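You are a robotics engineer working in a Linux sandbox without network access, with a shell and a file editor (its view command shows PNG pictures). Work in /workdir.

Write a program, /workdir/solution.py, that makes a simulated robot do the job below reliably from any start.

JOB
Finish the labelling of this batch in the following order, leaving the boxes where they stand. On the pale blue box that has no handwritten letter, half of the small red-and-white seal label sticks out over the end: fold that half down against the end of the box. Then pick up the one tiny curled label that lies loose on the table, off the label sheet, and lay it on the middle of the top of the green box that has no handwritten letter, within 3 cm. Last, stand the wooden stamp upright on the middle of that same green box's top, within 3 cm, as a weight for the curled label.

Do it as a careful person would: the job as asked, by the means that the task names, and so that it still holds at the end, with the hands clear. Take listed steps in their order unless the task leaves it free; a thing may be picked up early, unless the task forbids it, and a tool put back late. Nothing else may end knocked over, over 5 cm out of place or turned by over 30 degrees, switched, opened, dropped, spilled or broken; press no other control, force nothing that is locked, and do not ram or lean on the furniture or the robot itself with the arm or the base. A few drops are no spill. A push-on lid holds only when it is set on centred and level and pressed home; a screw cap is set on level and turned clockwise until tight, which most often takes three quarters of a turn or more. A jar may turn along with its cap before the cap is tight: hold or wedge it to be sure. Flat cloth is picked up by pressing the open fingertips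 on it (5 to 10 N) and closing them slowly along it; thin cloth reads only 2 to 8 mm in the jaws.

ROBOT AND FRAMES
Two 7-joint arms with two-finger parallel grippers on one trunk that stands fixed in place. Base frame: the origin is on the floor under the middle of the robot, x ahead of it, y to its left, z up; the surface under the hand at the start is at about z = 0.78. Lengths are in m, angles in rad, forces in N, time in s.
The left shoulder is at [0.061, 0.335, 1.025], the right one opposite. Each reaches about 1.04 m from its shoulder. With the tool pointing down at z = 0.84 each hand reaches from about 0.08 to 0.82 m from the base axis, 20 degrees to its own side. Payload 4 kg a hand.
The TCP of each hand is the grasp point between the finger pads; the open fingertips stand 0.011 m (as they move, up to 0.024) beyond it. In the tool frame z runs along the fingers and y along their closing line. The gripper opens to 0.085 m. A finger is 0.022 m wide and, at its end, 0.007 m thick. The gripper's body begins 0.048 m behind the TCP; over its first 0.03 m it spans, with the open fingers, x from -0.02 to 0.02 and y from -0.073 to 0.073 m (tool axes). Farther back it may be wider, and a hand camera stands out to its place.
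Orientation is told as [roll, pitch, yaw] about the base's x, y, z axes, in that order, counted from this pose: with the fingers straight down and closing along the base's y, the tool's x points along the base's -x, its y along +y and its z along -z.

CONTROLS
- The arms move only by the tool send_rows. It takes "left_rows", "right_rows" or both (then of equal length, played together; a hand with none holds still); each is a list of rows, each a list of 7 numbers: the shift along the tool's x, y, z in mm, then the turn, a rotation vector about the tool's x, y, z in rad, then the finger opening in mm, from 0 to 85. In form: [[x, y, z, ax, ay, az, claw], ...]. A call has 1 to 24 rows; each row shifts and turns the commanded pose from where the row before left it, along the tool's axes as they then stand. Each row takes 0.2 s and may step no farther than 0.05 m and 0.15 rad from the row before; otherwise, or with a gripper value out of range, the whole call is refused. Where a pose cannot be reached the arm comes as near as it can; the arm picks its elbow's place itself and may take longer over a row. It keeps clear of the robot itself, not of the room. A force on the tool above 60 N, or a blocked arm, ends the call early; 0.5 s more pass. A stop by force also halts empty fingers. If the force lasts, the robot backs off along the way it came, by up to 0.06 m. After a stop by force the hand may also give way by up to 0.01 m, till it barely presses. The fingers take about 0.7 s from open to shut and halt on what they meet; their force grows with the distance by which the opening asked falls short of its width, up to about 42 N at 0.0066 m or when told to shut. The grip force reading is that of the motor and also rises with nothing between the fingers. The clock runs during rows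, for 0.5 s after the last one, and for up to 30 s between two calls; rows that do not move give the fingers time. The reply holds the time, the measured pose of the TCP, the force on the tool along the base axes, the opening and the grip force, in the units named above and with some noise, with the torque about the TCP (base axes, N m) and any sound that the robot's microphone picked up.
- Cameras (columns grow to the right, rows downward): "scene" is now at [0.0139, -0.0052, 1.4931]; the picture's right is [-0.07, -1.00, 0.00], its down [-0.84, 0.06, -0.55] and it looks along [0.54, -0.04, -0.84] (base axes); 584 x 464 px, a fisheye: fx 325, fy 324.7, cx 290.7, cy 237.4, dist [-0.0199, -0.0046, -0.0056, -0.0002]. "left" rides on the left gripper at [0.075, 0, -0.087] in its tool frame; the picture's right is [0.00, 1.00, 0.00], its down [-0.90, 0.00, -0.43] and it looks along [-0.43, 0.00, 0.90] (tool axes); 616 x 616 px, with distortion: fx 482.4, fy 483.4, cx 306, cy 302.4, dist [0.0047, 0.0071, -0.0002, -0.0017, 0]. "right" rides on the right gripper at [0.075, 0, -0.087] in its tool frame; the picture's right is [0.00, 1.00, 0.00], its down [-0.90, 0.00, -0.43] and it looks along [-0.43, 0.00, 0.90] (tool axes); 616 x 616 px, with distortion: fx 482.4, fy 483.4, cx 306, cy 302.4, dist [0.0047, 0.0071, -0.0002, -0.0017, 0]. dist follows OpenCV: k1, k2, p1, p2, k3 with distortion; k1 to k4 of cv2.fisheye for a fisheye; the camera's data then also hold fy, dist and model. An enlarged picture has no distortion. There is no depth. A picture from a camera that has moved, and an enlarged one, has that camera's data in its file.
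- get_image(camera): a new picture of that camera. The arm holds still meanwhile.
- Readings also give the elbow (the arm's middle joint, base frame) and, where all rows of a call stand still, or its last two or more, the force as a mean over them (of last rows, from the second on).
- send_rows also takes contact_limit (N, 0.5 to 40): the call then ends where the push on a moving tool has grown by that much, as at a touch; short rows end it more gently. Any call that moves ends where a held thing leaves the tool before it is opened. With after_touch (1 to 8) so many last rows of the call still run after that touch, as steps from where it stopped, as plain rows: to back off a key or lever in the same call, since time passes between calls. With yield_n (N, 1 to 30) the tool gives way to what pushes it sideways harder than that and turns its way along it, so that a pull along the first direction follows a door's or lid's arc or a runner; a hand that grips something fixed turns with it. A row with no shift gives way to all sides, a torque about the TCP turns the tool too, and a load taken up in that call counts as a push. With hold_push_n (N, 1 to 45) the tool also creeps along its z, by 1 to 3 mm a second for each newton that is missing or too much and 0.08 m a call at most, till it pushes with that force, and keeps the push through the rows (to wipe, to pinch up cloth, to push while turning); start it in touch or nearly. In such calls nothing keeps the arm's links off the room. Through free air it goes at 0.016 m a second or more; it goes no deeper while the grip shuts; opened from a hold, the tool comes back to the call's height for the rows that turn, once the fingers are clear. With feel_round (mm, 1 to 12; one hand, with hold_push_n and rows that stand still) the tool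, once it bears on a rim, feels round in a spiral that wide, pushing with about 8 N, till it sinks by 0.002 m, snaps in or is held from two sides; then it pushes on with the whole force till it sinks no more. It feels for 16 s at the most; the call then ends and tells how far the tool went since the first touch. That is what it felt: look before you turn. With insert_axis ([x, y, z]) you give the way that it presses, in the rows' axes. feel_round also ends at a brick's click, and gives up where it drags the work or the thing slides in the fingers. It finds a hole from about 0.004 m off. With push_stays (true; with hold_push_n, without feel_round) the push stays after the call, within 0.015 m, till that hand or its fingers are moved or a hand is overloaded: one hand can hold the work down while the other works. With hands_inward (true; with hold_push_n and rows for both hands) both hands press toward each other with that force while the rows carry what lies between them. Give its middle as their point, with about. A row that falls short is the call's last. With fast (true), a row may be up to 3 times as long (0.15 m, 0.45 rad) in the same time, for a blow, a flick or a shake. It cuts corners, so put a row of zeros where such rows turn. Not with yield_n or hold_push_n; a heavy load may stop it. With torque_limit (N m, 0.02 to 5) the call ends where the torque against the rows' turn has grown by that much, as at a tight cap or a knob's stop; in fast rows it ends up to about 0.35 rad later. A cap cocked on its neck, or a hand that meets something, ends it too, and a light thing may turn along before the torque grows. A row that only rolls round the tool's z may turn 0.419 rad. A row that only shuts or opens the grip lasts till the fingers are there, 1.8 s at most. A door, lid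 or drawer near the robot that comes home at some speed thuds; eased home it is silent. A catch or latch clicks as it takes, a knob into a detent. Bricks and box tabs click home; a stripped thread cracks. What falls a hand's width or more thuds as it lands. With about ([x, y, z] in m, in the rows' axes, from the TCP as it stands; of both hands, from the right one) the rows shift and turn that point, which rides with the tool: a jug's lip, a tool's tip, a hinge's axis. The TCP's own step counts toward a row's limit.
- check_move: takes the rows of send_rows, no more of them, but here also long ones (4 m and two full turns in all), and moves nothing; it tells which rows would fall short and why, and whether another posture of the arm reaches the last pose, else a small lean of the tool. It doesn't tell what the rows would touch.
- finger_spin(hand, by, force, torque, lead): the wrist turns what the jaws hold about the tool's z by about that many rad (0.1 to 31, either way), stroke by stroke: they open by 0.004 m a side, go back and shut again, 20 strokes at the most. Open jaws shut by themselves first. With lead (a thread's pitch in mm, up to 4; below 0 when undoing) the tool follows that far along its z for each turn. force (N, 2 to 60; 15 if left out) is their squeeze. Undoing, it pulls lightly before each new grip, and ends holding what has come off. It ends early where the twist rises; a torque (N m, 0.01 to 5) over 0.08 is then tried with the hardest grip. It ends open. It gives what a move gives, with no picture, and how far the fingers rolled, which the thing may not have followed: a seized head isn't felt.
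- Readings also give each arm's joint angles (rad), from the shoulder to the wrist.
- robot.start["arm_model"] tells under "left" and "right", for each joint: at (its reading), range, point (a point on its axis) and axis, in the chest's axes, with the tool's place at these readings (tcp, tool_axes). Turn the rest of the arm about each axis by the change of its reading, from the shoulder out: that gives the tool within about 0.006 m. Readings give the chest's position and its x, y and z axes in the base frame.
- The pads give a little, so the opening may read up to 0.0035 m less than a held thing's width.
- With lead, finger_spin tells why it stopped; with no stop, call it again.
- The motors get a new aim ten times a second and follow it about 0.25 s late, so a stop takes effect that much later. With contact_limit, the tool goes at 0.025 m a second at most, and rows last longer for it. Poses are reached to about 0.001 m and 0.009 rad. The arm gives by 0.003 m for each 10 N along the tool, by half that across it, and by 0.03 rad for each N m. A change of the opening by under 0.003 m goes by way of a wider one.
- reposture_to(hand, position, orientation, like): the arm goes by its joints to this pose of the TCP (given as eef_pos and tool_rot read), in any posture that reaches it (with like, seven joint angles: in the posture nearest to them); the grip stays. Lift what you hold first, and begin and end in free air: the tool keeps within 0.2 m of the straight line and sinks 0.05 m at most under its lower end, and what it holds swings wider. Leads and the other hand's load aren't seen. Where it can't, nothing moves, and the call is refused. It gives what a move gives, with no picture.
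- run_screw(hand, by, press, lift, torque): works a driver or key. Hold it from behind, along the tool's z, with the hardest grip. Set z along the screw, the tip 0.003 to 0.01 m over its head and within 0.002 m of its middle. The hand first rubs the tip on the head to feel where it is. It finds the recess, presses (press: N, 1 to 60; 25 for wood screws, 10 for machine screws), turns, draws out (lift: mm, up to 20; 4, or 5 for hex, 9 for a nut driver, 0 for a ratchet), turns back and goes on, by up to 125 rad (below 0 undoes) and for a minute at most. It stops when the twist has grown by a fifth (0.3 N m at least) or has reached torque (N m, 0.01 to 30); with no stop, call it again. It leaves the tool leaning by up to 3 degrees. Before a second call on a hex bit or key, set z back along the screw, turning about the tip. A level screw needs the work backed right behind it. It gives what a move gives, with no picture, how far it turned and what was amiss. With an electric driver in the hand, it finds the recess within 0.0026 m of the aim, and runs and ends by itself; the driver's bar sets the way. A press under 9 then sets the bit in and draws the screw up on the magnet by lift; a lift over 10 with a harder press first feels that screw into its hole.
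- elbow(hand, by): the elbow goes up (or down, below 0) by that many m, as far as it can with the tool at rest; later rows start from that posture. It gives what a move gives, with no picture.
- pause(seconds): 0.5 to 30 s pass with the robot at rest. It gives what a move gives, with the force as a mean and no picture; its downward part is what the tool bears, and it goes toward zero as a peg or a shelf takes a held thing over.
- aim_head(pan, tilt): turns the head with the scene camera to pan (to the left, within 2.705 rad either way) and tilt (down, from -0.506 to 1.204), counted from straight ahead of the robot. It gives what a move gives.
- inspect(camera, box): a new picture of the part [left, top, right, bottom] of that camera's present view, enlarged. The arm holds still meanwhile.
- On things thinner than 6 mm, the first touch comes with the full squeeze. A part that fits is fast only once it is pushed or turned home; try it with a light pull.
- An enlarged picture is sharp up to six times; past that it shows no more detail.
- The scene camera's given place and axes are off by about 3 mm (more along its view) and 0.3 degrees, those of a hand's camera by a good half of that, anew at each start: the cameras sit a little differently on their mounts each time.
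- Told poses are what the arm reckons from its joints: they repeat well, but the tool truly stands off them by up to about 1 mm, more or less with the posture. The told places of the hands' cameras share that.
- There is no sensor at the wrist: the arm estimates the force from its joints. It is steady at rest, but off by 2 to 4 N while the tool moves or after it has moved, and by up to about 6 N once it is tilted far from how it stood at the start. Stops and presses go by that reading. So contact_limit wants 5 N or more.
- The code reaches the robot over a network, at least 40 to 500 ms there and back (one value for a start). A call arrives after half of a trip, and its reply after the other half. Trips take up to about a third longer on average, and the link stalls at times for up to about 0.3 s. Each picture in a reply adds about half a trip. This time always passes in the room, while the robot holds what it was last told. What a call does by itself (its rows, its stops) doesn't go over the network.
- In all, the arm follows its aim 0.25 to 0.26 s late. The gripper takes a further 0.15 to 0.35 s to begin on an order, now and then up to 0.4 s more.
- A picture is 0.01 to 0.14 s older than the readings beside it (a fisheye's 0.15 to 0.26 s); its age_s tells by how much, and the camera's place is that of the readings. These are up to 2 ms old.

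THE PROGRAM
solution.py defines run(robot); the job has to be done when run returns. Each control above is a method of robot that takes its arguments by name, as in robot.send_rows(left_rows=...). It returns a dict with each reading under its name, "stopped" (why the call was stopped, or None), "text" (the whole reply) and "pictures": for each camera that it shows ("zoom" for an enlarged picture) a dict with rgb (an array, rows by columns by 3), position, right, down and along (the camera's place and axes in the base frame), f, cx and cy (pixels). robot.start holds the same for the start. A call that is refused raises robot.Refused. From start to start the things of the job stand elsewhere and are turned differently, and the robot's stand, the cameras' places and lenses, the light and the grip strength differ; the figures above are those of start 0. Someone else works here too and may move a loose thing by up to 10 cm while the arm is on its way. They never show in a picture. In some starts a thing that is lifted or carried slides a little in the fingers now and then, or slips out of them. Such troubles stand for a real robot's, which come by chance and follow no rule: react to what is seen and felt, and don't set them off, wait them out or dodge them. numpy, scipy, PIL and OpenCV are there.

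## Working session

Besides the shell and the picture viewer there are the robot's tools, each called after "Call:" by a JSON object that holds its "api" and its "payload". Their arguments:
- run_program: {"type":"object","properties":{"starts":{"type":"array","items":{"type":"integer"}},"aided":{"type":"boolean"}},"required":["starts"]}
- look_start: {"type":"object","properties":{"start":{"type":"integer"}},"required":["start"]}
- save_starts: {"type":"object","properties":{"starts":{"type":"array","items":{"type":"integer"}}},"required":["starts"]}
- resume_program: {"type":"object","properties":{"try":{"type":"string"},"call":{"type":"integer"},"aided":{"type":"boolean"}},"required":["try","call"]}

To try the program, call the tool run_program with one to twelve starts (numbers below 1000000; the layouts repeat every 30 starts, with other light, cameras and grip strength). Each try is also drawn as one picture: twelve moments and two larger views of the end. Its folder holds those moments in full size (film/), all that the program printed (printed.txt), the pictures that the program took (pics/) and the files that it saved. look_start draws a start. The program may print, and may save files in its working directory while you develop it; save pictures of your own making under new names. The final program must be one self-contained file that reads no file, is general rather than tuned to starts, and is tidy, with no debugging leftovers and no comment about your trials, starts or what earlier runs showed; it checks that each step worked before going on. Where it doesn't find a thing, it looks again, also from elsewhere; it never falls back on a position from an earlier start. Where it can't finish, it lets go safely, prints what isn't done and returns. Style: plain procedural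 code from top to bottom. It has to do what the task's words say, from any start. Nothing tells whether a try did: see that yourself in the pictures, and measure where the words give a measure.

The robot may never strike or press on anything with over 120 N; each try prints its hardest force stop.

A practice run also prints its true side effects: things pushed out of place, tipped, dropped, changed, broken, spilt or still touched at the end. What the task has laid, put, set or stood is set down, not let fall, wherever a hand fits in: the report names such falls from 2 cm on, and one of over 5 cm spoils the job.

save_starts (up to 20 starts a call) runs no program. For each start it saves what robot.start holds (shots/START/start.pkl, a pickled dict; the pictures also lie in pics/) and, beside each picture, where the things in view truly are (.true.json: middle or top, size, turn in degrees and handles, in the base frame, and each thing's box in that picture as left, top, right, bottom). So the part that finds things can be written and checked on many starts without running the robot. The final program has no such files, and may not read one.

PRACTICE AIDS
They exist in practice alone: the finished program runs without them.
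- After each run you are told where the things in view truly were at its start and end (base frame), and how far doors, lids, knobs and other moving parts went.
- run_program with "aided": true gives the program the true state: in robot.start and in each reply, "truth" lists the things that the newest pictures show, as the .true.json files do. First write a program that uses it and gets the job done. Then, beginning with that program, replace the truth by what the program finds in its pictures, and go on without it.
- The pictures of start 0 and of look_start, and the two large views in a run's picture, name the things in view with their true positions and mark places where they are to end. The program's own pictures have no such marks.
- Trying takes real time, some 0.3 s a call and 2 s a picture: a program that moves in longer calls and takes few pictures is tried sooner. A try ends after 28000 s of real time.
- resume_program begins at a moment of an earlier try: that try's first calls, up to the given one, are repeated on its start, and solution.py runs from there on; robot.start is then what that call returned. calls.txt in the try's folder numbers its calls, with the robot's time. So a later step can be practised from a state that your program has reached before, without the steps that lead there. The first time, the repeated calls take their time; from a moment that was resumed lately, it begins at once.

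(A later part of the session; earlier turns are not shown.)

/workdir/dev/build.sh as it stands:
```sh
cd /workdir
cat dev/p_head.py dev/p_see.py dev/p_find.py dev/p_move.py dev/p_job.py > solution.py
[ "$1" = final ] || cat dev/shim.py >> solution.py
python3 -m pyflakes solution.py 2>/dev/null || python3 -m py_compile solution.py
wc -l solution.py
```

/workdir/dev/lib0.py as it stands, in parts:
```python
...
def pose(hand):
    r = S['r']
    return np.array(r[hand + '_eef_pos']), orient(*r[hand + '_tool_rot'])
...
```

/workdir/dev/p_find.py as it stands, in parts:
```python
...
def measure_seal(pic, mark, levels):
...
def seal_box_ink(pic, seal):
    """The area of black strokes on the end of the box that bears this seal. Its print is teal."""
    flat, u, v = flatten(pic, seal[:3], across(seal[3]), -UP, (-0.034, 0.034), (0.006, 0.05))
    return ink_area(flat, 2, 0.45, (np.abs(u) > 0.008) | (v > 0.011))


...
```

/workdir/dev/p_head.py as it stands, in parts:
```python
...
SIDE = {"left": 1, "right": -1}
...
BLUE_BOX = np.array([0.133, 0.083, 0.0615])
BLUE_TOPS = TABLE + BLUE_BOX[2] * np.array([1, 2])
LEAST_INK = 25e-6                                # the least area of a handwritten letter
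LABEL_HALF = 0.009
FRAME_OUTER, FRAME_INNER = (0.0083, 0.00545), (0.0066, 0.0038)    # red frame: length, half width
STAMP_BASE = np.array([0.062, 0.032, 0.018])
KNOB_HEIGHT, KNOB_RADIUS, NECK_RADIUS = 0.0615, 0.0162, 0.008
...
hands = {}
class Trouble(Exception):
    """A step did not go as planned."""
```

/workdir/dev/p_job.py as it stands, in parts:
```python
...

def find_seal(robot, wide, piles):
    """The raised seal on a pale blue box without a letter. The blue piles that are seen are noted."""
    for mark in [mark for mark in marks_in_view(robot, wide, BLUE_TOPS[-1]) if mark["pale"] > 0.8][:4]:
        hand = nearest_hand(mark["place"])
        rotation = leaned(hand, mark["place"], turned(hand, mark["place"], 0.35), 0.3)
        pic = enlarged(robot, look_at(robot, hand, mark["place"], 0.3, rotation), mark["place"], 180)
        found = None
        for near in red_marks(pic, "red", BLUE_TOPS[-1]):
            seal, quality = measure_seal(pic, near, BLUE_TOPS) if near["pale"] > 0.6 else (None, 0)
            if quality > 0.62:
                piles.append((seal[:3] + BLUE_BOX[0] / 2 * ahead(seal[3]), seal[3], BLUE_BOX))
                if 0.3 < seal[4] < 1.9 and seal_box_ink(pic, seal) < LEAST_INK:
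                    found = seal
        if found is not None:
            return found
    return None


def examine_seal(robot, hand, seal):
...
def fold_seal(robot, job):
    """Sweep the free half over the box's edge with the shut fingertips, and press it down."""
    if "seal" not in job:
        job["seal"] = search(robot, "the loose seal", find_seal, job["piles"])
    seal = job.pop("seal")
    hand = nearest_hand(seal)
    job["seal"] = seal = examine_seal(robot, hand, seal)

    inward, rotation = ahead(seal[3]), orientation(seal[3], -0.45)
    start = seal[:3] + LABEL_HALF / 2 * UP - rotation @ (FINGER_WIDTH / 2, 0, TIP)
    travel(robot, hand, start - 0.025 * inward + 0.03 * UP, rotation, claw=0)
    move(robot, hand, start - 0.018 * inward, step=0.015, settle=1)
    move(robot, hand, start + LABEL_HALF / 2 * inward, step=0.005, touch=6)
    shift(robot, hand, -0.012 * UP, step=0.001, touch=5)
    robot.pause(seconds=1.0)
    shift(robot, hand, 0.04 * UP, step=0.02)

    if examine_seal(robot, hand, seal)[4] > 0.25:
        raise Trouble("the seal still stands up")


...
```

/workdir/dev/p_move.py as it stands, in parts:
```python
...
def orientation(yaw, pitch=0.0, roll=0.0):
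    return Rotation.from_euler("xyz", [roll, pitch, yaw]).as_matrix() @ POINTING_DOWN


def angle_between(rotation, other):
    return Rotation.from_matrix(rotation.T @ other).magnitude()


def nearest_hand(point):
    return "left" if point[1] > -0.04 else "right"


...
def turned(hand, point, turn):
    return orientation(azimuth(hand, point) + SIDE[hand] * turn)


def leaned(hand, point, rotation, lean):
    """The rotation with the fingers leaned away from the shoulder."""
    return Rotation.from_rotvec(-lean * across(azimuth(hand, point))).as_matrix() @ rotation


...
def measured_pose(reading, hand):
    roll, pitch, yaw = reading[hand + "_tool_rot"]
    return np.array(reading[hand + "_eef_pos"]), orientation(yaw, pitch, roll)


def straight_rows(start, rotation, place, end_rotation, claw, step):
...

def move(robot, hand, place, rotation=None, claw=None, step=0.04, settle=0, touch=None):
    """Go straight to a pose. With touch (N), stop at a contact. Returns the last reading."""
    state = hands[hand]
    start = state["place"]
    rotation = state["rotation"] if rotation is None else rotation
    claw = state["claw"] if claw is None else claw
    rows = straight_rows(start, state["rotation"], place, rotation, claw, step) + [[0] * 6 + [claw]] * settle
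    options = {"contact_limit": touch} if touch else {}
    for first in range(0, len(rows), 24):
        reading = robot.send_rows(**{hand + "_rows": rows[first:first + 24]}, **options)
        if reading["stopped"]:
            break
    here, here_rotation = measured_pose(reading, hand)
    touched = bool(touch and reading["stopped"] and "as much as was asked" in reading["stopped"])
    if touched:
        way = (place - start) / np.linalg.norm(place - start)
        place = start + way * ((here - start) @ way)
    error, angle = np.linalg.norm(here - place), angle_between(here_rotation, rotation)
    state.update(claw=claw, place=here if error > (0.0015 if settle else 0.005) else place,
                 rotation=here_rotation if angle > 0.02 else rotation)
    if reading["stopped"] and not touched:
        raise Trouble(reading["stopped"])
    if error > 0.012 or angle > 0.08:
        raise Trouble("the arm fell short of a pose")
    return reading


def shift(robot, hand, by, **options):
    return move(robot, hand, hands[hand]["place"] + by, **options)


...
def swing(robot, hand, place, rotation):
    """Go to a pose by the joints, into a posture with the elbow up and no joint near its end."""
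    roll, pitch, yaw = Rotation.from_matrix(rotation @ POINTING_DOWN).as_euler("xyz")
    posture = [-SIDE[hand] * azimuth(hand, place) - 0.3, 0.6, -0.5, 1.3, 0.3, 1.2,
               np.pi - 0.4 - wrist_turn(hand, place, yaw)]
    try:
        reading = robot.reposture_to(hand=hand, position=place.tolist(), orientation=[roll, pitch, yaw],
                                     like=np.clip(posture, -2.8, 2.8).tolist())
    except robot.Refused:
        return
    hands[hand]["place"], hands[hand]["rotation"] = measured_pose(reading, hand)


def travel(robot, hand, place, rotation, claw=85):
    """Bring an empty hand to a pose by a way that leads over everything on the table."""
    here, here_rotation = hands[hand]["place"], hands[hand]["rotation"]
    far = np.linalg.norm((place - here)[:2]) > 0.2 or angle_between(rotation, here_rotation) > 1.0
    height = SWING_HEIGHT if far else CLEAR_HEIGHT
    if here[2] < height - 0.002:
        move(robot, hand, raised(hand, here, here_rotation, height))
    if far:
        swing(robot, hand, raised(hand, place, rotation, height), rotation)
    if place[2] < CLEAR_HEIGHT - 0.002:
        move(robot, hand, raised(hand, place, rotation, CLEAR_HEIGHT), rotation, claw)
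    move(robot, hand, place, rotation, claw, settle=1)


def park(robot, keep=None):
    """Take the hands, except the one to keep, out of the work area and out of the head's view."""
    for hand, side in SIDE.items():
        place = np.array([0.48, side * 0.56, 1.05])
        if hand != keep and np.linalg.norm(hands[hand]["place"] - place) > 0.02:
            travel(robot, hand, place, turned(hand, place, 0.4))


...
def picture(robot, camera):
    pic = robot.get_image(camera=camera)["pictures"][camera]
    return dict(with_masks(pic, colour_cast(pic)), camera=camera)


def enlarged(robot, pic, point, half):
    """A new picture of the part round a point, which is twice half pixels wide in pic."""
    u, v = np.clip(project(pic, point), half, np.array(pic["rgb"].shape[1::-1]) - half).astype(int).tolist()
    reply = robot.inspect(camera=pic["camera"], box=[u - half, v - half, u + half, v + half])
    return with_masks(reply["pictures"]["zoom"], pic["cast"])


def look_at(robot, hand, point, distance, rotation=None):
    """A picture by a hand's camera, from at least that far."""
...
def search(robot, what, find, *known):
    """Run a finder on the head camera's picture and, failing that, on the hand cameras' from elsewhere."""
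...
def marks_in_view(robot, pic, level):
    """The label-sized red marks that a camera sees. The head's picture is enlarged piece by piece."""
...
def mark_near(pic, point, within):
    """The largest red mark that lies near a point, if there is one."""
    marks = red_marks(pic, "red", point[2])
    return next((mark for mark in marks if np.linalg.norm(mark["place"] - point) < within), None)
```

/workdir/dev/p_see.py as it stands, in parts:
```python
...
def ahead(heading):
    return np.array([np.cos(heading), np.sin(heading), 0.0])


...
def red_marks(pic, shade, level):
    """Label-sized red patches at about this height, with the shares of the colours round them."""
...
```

View /workdir/v/a.png

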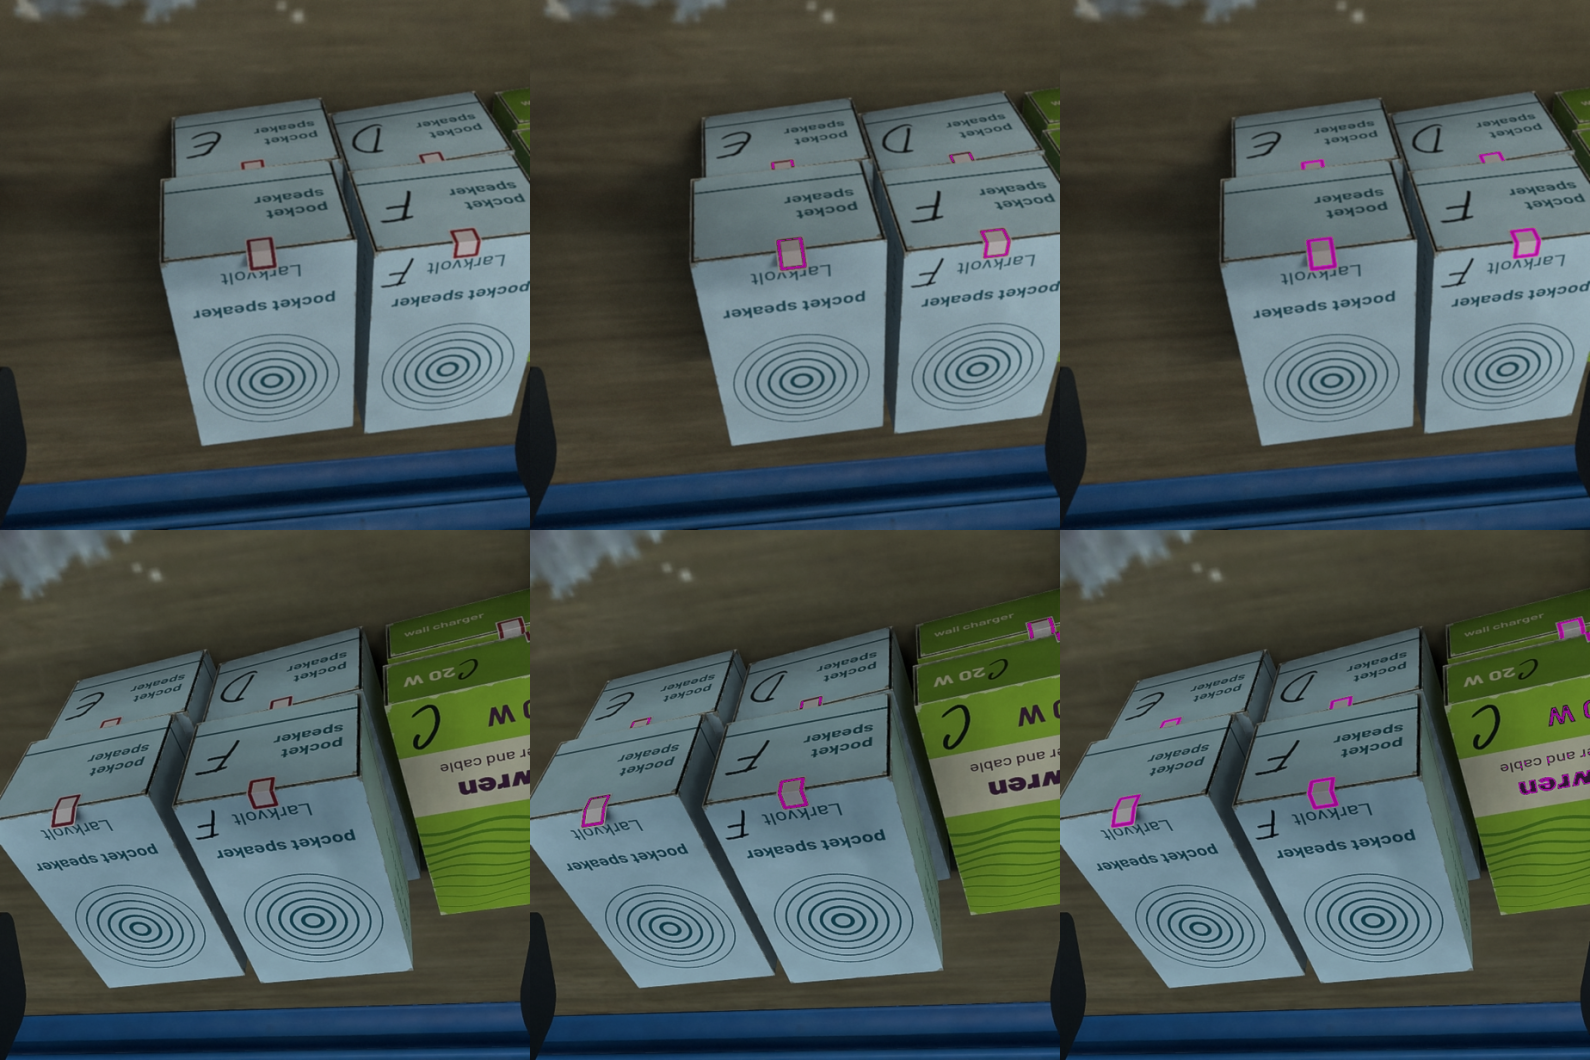

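```bash
cd /workdir && python3 - <<'EOF'
s=open('dev/p_move.py').read()
a=s.index('def move(robot'); b=s.index('def shift(')
s=s[:a]+'''def note_pose(hand, reading, place, rotation, tolerance):
    """Keep the commanded pose, unless the arm stands off it. Returns whether the arm got there."""
    here, here_rotation = measured_pose(reading, hand)
    error, angle = np.linalg.norm(here - place), angle_between(here_rotation, rotation)
    hands[hand].update(place=here if error > tolerance else place, rotation=here_rotation if angle > 0.02 else rotation)
    return error < 0.012 and angle < 0.08


def move(robot, hand, place, rotation=None, claw=None, step=0.04, settle=0, touch=None):
    """Go straight to a pose. With touch (N), stop at a contact. Returns the last reading."""
    state = hands[hand]
    start = state["place"]
    rotation = state["rotation"] if rotation is None else rotation
    state["claw"] = claw = state["claw"] if claw is None else claw
    rows = straight_rows(start, state["rotation"], place, rotation, claw, step) + [[0] * 6 + [claw]] * settle
    options = {"contact_limit": touch} if touch else {}
    for first in range(0, len(rows), 24):
        reading = robot.send_rows(**{hand + "_rows": rows[first:first + 24]}, **options)
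        if reading["stopped"]:
            break
    touched = touch and reading["stopped"] and "as much as was asked" in reading["stopped"]
    if touched:
        way = (place - start) / np.linalg.norm(place - start)
        place = start + way * ((measured_pose(reading, hand)[0] - start) @ way)
    arrived = note_pose(hand, reading, place, rotation, 0.002 if settle else 0.005)
    if reading["stopped"] and not touched:
        raise Trouble(reading["stopped"])
    if not arrived:
        raise Trouble("the arm fell short of a pose")
    return reading


'''+s[b:]
s=s.replace('''    hands[hand]["place"], hands[hand]["rotation"] = measured_pose(reading, hand)


def travel(robot, hand, place, rotation, claw=85):''','''    note_pose(hand, reading, place, rotation, 0.005)


def travel(robot, hand, place, rotation, claw=85, far=False):''')
s=s.replace('''    far = np.linalg.norm((place - here)[:2]) > 0.2 or''','''    far = far or np.linalg.norm((place - here)[:2]) > 0.2 or''')
s=s.replace('travel(robot, hand, place, turned(hand, place, 0.4))','travel(robot, hand, place, turned(hand, place, 0.4), far=True)')
open('dev/p_move.py','w').write(s)
s=open('dev/p_job.py').read()
a=s.index('def find_seal('); b=s.index('    inward, rotation = ahead(seal[3])')
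s=s[:a]+'''def examine_seal(robot, seal):
    """Measure a seal from close by, and from one side so that the slope of its free half shows."""
    hand = nearest_hand(seal)
    for turn in (0.55, -0.45):
        wide = look_at(robot, hand, seal[:3], 0.19, orientation(seal[3] + SIDE[hand] * turn, -0.45))
        pic = enlarged(robot, wide, seal[:3], 60)
        mark = mark_near(pic, seal[:3], 0.015)
        measured, quality = measure_seal(pic, mark, [seal[2]]) if mark else (None, 0)
        if quality > 0.75:
            return measured
    raise Trouble("the seal was not seen well")


def unlettered_seals(robot, wide, piles):
    """The seals on pale blue boxes without a letter in a hand's picture. All blue piles are noted."""
    seals = []
    for mark in [mark for mark in red_marks(wide, "pink", BLUE_TOPS[-1]) if mark["pale"] > 0.7][:3]:
        pic = enlarged(robot, wide, mark["place"], 100)
        near = mark_near(pic, mark["place"], 0.01)
        seal, quality = measure_seal(pic, near, BLUE_TOPS) if near else (None, 0)
        if quality > 0.65:
            piles.append((seal[:3] + BLUE_BOX[0] / 2 * ahead(seal[3]), seal[3], BLUE_BOX))
            if seal_box_ink(pic, seal) < LEAST_INK:
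                seals.append(seal)
    return seals


def find_seal(robot, wide, piles):
    """The seal that sticks up on a pale blue box without a letter."""
    for mark in [mark for mark in marks_in_view(robot, wide, BLUE_TOPS[-1]) if mark["pale"] > 0.8][:3]:
        hand, point = nearest_hand(mark["place"]), mark["place"]
        pic = look_at(robot, hand, point, 0.28, leaned(hand, point, turned(hand, point, 0.35), 0.3))
        for seal in unlettered_seals(robot, pic, piles):
            seal = examine_seal(robot, seal)
            if seal[4] > FOLDED:
                return seal
    return None


def fold_seal(robot, job):
    """Sweep the free half over the box's edge with the shut fingertips, and press it down."""
    if "seal" in job:
        job["seal"] = examine_seal(robot, job.pop("seal"))
    else:
        job["seal"] = search(robot, "the loose seal", find_seal, job["piles"])
    seal = job["seal"]
    hand = nearest_hand(seal)
'''+s[b:]
s=s.replace('if examine_seal(robot, hand, seal)[4] > 0.25:','if examine_seal(robot, seal)[4] > FOLDED:')
open('dev/p_job.py','w').write(s)
h=open('dev/p_head.py').read()
h=h.replace('LABEL_HALF = 0.009\n','LABEL_HALF = 0.009\nFOLDED = 0.25                                    # the greatest slope of a seal that lies down\n')
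open('dev/p_head.py','w').write(h)
EOF
sh dev/build.sh
```

```text
969 solution.py
```

Call:
{"api": "run_program", "payload": {"starts": [50]}}

```text
start 50: the program ran to its end; ended at 182 s after 101 calls; force stops 0; side effects: none; picture: runs/012_start50/film.png
truly, at the start (base frame, m): curled stray label middle [0.588, 0.279, 0.78], turned 115.0 degrees; face of the half-sealed charger box top [0.566, 0.18, 0.816], turned 2.0 degrees; rubber stamp middle [0.532, 0.014, 0.819], turned -90.0 degrees; rear flap of the half-sealed charger box middle [0.563, 0.254, 0.796], turned to 0.0 degrees (shut 0.0, open 70.0); half-sealed charger box middle [0.566, 0.18, 0.798], turned 2.0 degrees; curled stray label end middle [0.594, 0.281, 0.784], turned to -64.0 degrees (shut 0.0, open 90.0); label sheet middle [0.656, 0.325, 0.78], turned -83.0 degrees; flap of the sealed charger box marked c middle [0.652, 0.079, 0.832], turned to 0.0 degrees (shut 0.0, open 70.0); second strip of backing paper middle [0.688, 0.329, 0.78], turned to -4.0 degrees (shut 0.0, open 100.0); end of the label in the eighth column of the first middle [0.704, 0.298, 0.781], turned to -0.0 degrees (shut 0.0, open 90.0); end of the label in the sixth column of the first  middle [0.7, 0.325, 0.781], turned to -0.0 degrees (shut 0.0, open 90.0); end of the label in the ninth column of the first  middle [0.706, 0.285, 0.781], turned to -0.0 degrees (shut 0.0, open 90.0); end of the label in the fifth column of the first  middle [0.699, 0.338, 0.781], turned to -0.0 degrees (shut 0.0, open 90.0); end of the label in the tenth column of the first  middle [0.707, 0.271, 0.781], turned to -0.0 degrees (shut 0.0, open 90.0); end of the label in the fourth column of the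 first middle [0.697, 0.351, 0.781], turned to -0.0 degrees (shut 0.0, open 90.0); end of the label in the third column of the first  middle [0.695, 0.365, 0.781], turned to -0.0 degrees (shut 0.0, open 90.0)
truly, at the end (base frame, m): curled stray label middle [0.566, 0.181, 0.816], turned 114.0 degrees; face of the half-sealed charger box top [0.566, 0.18, 0.816], turned 2.0 degrees; rubber stamp middle [0.572, 0.183, 0.855], turned -73.0 degrees; end of the label in the first column of the first  middle [0.692, 0.392, 0.781], turned to -0.0 degrees (shut 0.0, open 90.0); label in the first column of the first row middle [0.701, 0.393, 0.781], turned -83.0 degrees; end of the label in the second column of the first middle [0.694, 0.378, 0.781], turned to -0.0 degrees (shut 0.0, open 90.0); end of the label in the first column of the second middle [0.711, 0.394, 0.781], turned to 0.0 degrees (shut 0.0, open 90.0); label in the second column of the first row middle [0.702, 0.379, 0.781], turned -83.0 degrees; end of the label in the third column of the first  middle [0.695, 0.365, 0.781], turned to -0.0 degrees (shut 0.0, open 90.0); label in the first column of the second row middle [0.72, 0.395, 0.781], turned -83.0 degrees; label sheet middle [0.656, 0.325, 0.78], turned -83.0 degrees; end of the label in the second column of the secon middle [0.713, 0.381, 0.781], turned to 0.0 degrees (shut 0.0, open 90.0); label in the third column of the first row middle [0.704, 0.366, 0.781], turned -83.0 degrees; end of the label in the first column of the third  middle [0.73, 0.397, 0.781], turned to 0.0 degrees (shut 0.0, open 90.0); label in the second column of the second row middle [0.722, 0.382, 0.781], turned -83.0 degrees; end of the label in the fourth column of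 the first middle [0.697, 0.351, 0.781], turned to -0.0 degrees (shut 0.0, open 90.0)
truly, parts that move: rear flap of the half-sealed charger box turns from 0 (shut) to 70 (open) degrees: 0 at the start, 0 to 0 on the way, 0 at the end; curled stray label end turns from 0 (shut) to 90 (open) degrees: -64 at the start, -89.9 to 0.1 on the way, -0.2 at the end; flap of the sealed charger box marked c turns from 0 (shut) to 70 (open) degrees: 0 at the start, 0 to 0 on the way, 0 at the end; second strip of backing paper turns from 0 (shut) to 100 (open) degrees: -4 at the start, -4 to -4 on the way, -4 at the end; end of the label in the eighth column of the first turns from 0 (shut) to 90 (open) degrees: -0 at the start, -0 to -0 on the way, -0 at the end; end of the label in the sixth column of the first  turns from 0 (shut) to 90 (open) degrees: -0 at the start, -0 to -0 on the way, -0 at the end; end of the label in the ninth column of the first  turns from 0 (shut) to 90 (open) degrees: -0 at the start, -0 to -0 on the way, -0 at the end; end of the label in the fifth column of the first  turns from 0 (shut) to 90 (open) degrees: -0 at the start, -0 to -0 on the way, -0 at the end
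The job is done.
```

```bash
cd /workdir && grep -v "None get_image\|None inspect" runs/012_start50/log.txt | sed 's/np.float64//g; s/array//g' | cut -c1-190
```

```text
1 1.5 aim_head run<run<<module> {'pan': 0.0, 'tilt': 0.85}
2 10.6 swing<travel<park l [0.4802, 0.5596, 1.0499] [0.003, 0.0, 0.888] F [-0.2, 0.6, -1.3] w 0.0852 J [-0.8, 0.5, -0.6, 1.3, 0.3, 1.4, 2.5] 
3 11.9 move<travel<park l [0.4802, 0.5595, 1.0499] [0.005, 0.0, 0.888] F [0.1, 0.3, -1.3] w 0.0852 J [-0.8, 0.5, -0.6, 1.3, 0.3, 1.4, 2.5] 
4 27.2 swing<travel<park r [0.48, -0.5602, 1.0503] [0.002, 0.0, -0.898] F [0.6, -0.7, 1.0] w 0.0852 J [-0.9, 0.5, -0.6, 1.3, 0.3, 1.4, 2.5] 
5 28.5 move<travel<park r [0.48, -0.5602, 1.0504] [0.002, 0.0, -0.898] F [0.5, -0.5, 1.1] w 0.0852 J [-0.9, 0.5, -0.6, 1.3, 0.3, 1.4, 2.5] 
13 36.2 swing<travel<look_at r [0.5715, -0.1338, 1.0489] [0.105, -0.283, -0.021] F [2.3, 1.5, 1.6] w 0.0852 J [-0.0, 0.4, -0.6, 1.4, 0.3, 1.1, 2.5] 
14 37.5 move<travel<look_at r [0.5714, -0.1343, 1.0489] [0.106, -0.281, -0.023] F [2.1, 1.6, 1.4] w 0.0852 J [-0.0, 0.4, -0.6, 1.4, 0.3, 1.1, 2.5] 
   = measure_seal (([ 0.6532, -0.1201,  0.903 ,  0.0918,  0.2681]), (0.871131119864941))
   = seal_box_ink 0.0
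   = measure_seal (([ 0.6538, -0.0319,  0.903 ,  0.086 ,  0.0532]), (0.8813123190736571))
   = seal_box_ink 5.5249999999999994e-05
   = measure_seal (([ 0.6544, -0.1178,  0.8415,  0.0341,  3.186 ]), (0.6427688504326329))
19 43.0 move<travel<look_at r [0.6147, -0.1012, 0.976] [0.001, -0.449, -0.457] F [-0.6, 0.7, 2.3] w 0.0852 J [0.4, 0.6, -0.3, 1.4, 0.7, 1.1, 1.8] 
   = measure_seal (([ 0.6539, -0.1192,  0.903 ,  0.0787,  1.1447]), (0.9357745121657431))
22 46.5 move<travel<fold_seal r [0.6286, -0.1209, 0.9643] [-0.003, -0.452, 0.082] F [0.2, 0.6, 1.5] w 0.0 J [0.1, 0.6, -0.5, 1.6, 0.7, 0.8, 2.3] 
23 48.2 move<fold_seal r [0.6356, -0.1201, 0.934] [-0.004, -0.452, 0.08] F [0.8, 2.2, 0.5] w 0.0 J [0.1, 0.6, -0.5, 1.6, 0.7, 0.7, 2.3] 
24 50.1 move<fold_seal r [0.6581, -0.1187, 0.934] [-0.004, -0.452, 0.08] F [0.9, 1.0, 2.1] w 0.0 J [0.1, 0.6, -0.5, 1.5, 0.7, 0.7, 2.3] 
25 53.2 move<shift<fold_seal r [0.6581, -0.1188, 0.9294] [-0.003, -0.452, 0.082] F [0.3, -0.2, 2.8] w 0.0 J [0.1, 0.7, -0.5, 1.5, 0.7, 0.7, 2.3] stopped in row 11 (right hand): the force on 
26 55.0 pause fold_seal {'seconds': 1.0}
27 56.6 move<shift<fold_seal r [0.6589, -0.1194, 0.9692] [-0.003, -0.452, 0.08] F [0.2, 1.3, 0.0] w 0.0 J [0.1, 0.6, -0.5, 1.4, 0.6, 0.8, 2.4] 
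28 58.7 move<travel<look_at r [0.6164, -0.0994, 0.9763] [0.007, -0.452, -0.477] F [-0.3, 0.6, 0.4] w 0.0848 J [0.4, 0.6, -0.3, 1.4, 0.7, 1.1, 1.7] 
   = measure_seal (([ 0.654 , -0.119 ,  0.903 ,  0.0871,  0.0592]), (0.899083667724741))
31 61.5 move<travel<park r [0.616, -0.0997, 1.03] [0.007, -0.45, -0.477] F [2.7, 0.7, -1.4] w 0.0848 J [0.4, 0.6, -0.3, 1.3, 0.6, 1.2, 1.8] 
32 65.8 swing<travel<park r [0.4797, -0.5599, 1.0496] [0.002, -0.003, -0.888] F [1.6, 1.8, 0.3] w 0.0848 J [-0.8, 0.5, -0.6, 1.3, 0.2, 1.4, 2.6] 
33 67.1 move<travel<park r [0.4799, -0.5597, 1.0495] [0.0, -0.003, -0.888] F [2.0, 2.1, 0.2] w 0.0848 J [-0.8, 0.5, -0.6, 1.3, 0.2, 1.4, 2.6] 
   = follow_pile [0.5727 0.1838 0.8155 4.7492]
   = cover 0.9383156511125715
   = green_box_ink 0.0
   = follow_pile [0.7315 0.0888 0.851  3.2428]
37 74.7 swing<travel<look_at l [0.5315, 0.1813, 1.0299] [0.0, 0.0, 0.063] F [-1.2, 0.6, 0.0] w 0.0852 J [-0.0, 0.5, -0.6, 1.3, 0.3, 1.4, 2.6] 
38 76.2 move<travel<look_at l [0.5316, 0.1817, 0.9719] [-0.002, 0.002, 0.063] F [0.0, 1.8, 0.2] w 0.0852 J [-0.0, 0.6, -0.6, 1.4, 0.3, 1.2, 2.5] 
   = follow_pile [0.567  0.1827 0.8155 4.7438]
   = cover 0.9695410628019324
41 78.8 move<travel<park l [0.5309, 0.1813, 1.0304] [-0.003, -0.002, 0.063] F [0.5, 0.4, -0.4] w 0.0852 J [-0.0, 0.5, -0.6, 1.3, 0.3, 1.4, 2.5] 
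42 82.0 swing<travel<park l [0.4801, 0.5598, 1.0509] [0.004, -0.001, 0.894] F [0.2, -0.3, -1.2] w 0.0852 J [-0.8, 0.5, -0.6, 1.3, 0.2, 1.4, 2.5] 
43 83.3 move<travel<park l [0.4801, 0.5599, 1.0497] [0.0, -0.002, 0.893] F [0.0, 0.3, -0.6] w 0.0852 J [-0.8, 0.5, -0.6, 1.3, 0.2, 1.4, 2.5] 
51 90.6 swing<travel<look_at l [0.5568, 0.2712, 1.0298] [0.005, 0.002, 0.253] F [0.9, 1.3, 1.0] w 0.0852 J [-0.2, 0.5, -0.6, 1.3, 0.3, 1.4, 2.5] 
52 92.3 move<travel<look_at l [0.5566, 0.271, 0.9404] [0.005, 0.002, 0.255] F [-0.3, 0.8, 0.3] w 0.0852 J [-0.2, 0.6, -0.6, 1.5, 0.3, 1.2, 2.5] 
   = measure_label (([0.5931, 0.2823, 0.78  , 0.4292, 1.1735]), (0.8971807628524047))
55 95.5 move<travel<pinch_label l [0.5569, 0.2717, 1.0308] [0.003, 0.0, 0.255] F [0.3, 1.9, -1.4] w 0.0852 J [-0.2, 0.5, -0.6, 1.3, 0.3, 1.4, 2.5] 
56 101.4 swing<travel<pinch_label l [0.5932, 0.2826, 1.0303] [0.004, -0.002, 2.003] F [0.3, -0.7, -0.5] w 0.0852 J [-0.1, 0.6, -0.4, 1.1, 0.3, 1.5, 0.9] 
57 103.5 move<travel<pinch_label l [0.5928, 0.2822, 0.9397] [-0.002, -0.002, 2.002] F [1.6, 0.7, -0.6] w 0.0281 J [-0.2, 0.7, -0.5, 1.3, 0.3, 1.2, 0.8] 
58 105.1 move<travel<pinch_label l [0.5931, 0.2822, 0.8836] [-0.002, -0.002, 2.002] F [0.6, 1.6, 1.7] w 0.0281 J [-0.2, 0.7, -0.4, 1.4, 0.3, 1.1, 0.8] 
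61 108.2 move<pinch_label<lay_label l [0.5927, 0.2823, 0.816] [-0.002, -0.002, 2.002] F [1.8, 1.3, 0.6] w 0.0281 J [-0.1, 0.8, -0.4, 1.5, 0.4, 0.9, 0.8] 
62 111.0 move<shift<pinch_label l [0.5931, 0.2822, 0.8038] [-0.002, -0.002, 2.002] F [1.5, 0.8, 2.4] w 0.0281 J [-0.1, 0.8, -0.4, 1.5, 0.4, 0.9, 0.8] stopped in row 9 (left hand): the force 
63 112.4 move<shift<pinch_label l [0.5933, 0.2822, 0.8048] [-0.002, -0.002, 2.002] F [1.0, 0.4, 1.0] w 0.0281 J [-0.1, 0.8, -0.4, 1.5, 0.4, 0.9, 0.8] 
64 114.3 move<shift<set_claw l [0.5919, 0.2815, 0.8047] [0.002, -0.002, 2.0] F [-2.3, 0.2, 1.1] w 0.0003 J [-0.1, 0.8, -0.4, 1.5, 0.4, 0.9, 0.8] 
65 116.6 move<pinch_label<lay_label l [0.593, 0.2821, 0.8641] [-0.002, -0.002, 2.002] F [0.3, -0.7, -1.7] w 0.0003 J [-0.2, 0.7, -0.4, 1.4, 0.3, 1.0, 0.8] 
68 120.1 move<lay_label l [0.567, 0.1824, 0.8647] [-0.003, -0.002, 2.002] F [0.2, 1.8, 0.7] w 0.0003 J [0.0, 0.7, -0.4, 1.5, 0.3, 1.0, 0.6] 
69 122.4 move<lay_label l [0.5672, 0.1825, 0.8421] [-0.002, -0.002, 2.002] F [0.0, 1.2, 0.6] w 0.0003 J [0.1, 0.8, -0.4, 1.5, 0.3, 1.0, 0.6] 
70 124.4 move<shift<set_claw l [0.5672, 0.1826, 0.8424] [-0.002, -0.002, 2.002] F [0.5, 1.6, 0.4] w 0.006 J [0.1, 0.8, -0.4, 1.5, 0.3, 1.0, 0.6] 
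71 125.8 move<shift<lay_label l [0.5674, 0.1825, 0.8446] [-0.002, -0.002, 2.002] F [0.8, 1.6, 0.0] w 0.024 J [0.1, 0.8, -0.4, 1.5, 0.3, 1.0, 0.6] 
72 127.6 move<lay_label l [0.5667, 0.182, 0.9006] [-0.003, 0.0, 2.002] F [-0.3, 1.0, -0.8] w 0.024 J [0.0, 0.7, -0.4, 1.4, 0.3, 1.1, 0.6] 
73 129.2 move<travel<look_at l [0.5669, 0.1828, 1.0307] [-0.003, 0.0, 2.002] F [-0.4, -0.3, -0.5] w 0.024 J [0.0, 0.6, -0.4, 1.2, 0.2, 1.4, 0.7] 
74 135.7 swing<travel<look_at l [0.5263, 0.1804, 1.03] [-0.002, -0.002, 0.06] F [1.3, 1.1, 0.2] w 0.024 J [-0.0, 0.5, -0.6, 1.3, 0.3, 1.4, 2.5] 
75 137.8 move<travel<look_at l [0.5256, 0.1801, 0.9725] [-0.002, 0.001, 0.06] F [1.1, 0.6, 0.3] w 0.0848 J [-0.0, 0.6, -0.6, 1.4, 0.3, 1.2, 2.5] 
   = follow_pile [0.5672 0.1831 0.8155 4.7452]
   = cover 0.9571393219500124
   = measure_label (([0.5718, 0.1839, 0.8155, 0.434 , 2.097 ]), (0.7518248175182481))
78 140.8 move<travel<park l [0.5256, 0.1806, 1.0303] [-0.002, 0.001, 0.06] F [-0.2, 0.8, -1.4] w 0.0848 J [-0.0, 0.5, -0.6, 1.3, 0.3, 1.4, 2.5] 
79 143.9 swing<travel<park l [0.4802, 0.5602, 1.0503] [0.0, -0.005, 0.89] F [1.0, 1.0, 0.1] w 0.0848 J [-0.9, 0.5, -0.6, 1.3, 0.3, 1.4, 2.5] 
80 145.3 move<travel<park l [0.4802, 0.56, 1.0498] [0.0, -0.005, 0.888] F [-0.5, 1.2, 0.3] w 0.0848 J [-0.9, 0.5, -0.6, 1.3, 0.3, 1.4, 2.5] 
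82 149.9 swing<travel<look_at l [0.4815, 0.0301, 1.0298] [0.004, -0.003, -0.241] F [0.9, 1.5, -0.4] w 0.0848 J [0.3, 0.6, -0.6, 1.2, 0.3, 1.4, 2.5] 
83 151.2 move<travel<look_at l [0.4815, 0.0299, 1.0037] [0.004, -0.003, -0.241] F [-0.3, 0.3, 1.1] w 0.0848 J [0.3, 0.6, -0.6, 1.3, 0.3, 1.4, 2.5] 
   = measure_stamp (([0.5195, 0.0175, 0.8155, 1.8006]), (0.785039941902687))
   = measure_stamp (([0.5351, 0.0151, 0.78  , 1.5989]), (0.9074631860776439))
   = plan_grip ('left', ([ 0.    ,  0.    , -0.2936]))
85 153.5 move<travel<grip_stamp l [0.5349, 0.0145, 0.9399] [0.002, 0.0, -0.291] F [0.0, 0.3, 1.1] w 0.06 J [0.3, 0.8, -0.5, 1.2, 0.4, 1.3, 2.6] 
86 154.9 move<travel<grip_stamp l [0.5354, 0.0153, 0.9222] [0.002, -0.003, -0.292] F [0.0, 0.7, 1.6] w 0.06 J [0.3, 0.8, -0.5, 1.2, 0.4, 1.3, 2.6] 
   = measure_stamp (([0.5274, 0.0138, 0.8155, 1.5995]), (0.7636400309274884))
   = measure_stamp (([0.533 , 0.0153, 0.78  , 1.6151]), (0.926948051948052))
88 157.9 move<grip_stamp<stand_stamp l [0.5334, 0.0149, 0.8467] [0.002, -0.002, -0.292] F [-0.3, 1.2, 0.1] w 0.06 J [0.3, 0.9, -0.5, 1.3, 0.4, 1.1, 2.5] 
89 160.0 move<shift<set_claw l [0.5335, 0.0149, 0.8472] [0.002, -0.003, -0.292] F [-0.4, 0.8, 0.3] w 0.0313 J [0.3, 0.9, -0.5, 1.3, 0.4, 1.1, 2.5] 
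   = carrying_height 0.8304999999999999
90 161.7 move<shift<stand_stamp l [0.5332, 0.0153, 0.8978] [0.002, -0.003, -0.292] F [1.0, 0.4, -1.8] w 0.0313 J [0.3, 0.8, -0.5, 1.3, 0.4, 1.2, 2.6] 
91 164.7 move<stand_stamp l [0.563, 0.18, 0.8968] [0.0, 0.002, 0.004] F [-0.7, 0.2, 0.1] w 0.0313 J [0.0, 0.7, -0.5, 1.4, 0.3, 1.1, 2.6] 
   = follow_pile [0.5666 0.1824 0.8155 4.7433]
93 166.6 move<stand_stamp l [0.562, 0.1787, 0.8959] [0.0, 0.002, 0.004] F [-0.6, 0.7, -0.7] w 0.0313 J [0.0, 0.7, -0.5, 1.4, 0.3, 1.1, 2.6] 
94 168.7 move<stand_stamp l [0.5735, 0.1838, 0.8834] [0.0, 0.002, 0.004] F [-2.1, -0.8, 1.2] w 0.0313 J [0.0, 0.7, -0.5, 1.4, 0.4, 1.1, 2.6] 
95 170.5 move<shift<stand_stamp l [0.5736, 0.1835, 0.8829] [0.0, 0.0, 0.004] F [-2.7, -0.5, 1.5] w 0.0313 J [0.0, 0.7, -0.5, 1.4, 0.4, 1.1, 2.6] stopped in row 4 (left hand): the force on th
96 172.6 move<shift<set_claw l [0.5735, 0.1835, 0.8828] [0.0, 0.002, 0.009] F [-2.0, -0.1, 0.5] w 0.06 J [0.0, 0.7, -0.5, 1.4, 0.4, 1.1, 2.6] 
97 174.7 move<shift<stand_stamp l [0.5729, 0.1837, 0.973] [0.0, 0.0, 0.009] F [0.5, 1.3, -1.5] w 0.06 J [-0.0, 0.6, -0.5, 1.3, 0.3, 1.3, 2.6] 
   = follow_pile [0.5671 0.1827 0.8155 4.7558]
   = measure_stamp (([0.5725, 0.1851, 0.8155, 1.9941]), (0.9160298051203668))
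99 176.8 move<travel<park l [0.5726, 0.1833, 1.0306] [-0.002, 0.0, 0.009] F [0.5, 2.0, -0.9] w 0.06 J [0.0, 0.6, -0.5, 1.1, 0.3, 1.5, 2.7] 
100 180.1 swing<travel<park l [0.4796, 0.5607, 1.0503] [-0.002, 0.002, 0.897] F [-0.4, 0.0, 0.4] w 0.06 J [-0.9, 0.5, -0.6, 1.3, 0.2, 1.4, 2.5] 
101 181.8 move<travel<park l [0.48, 0.5602, 1.0502] [-0.002, 0.002, 0.896] F [-0.5, -0.7, 0.3] w 0.0848 J [-0.9, 0.5, -0.6, 1.3, 0.3, 1.4, 2.5] 
PRINT The job is done.
```

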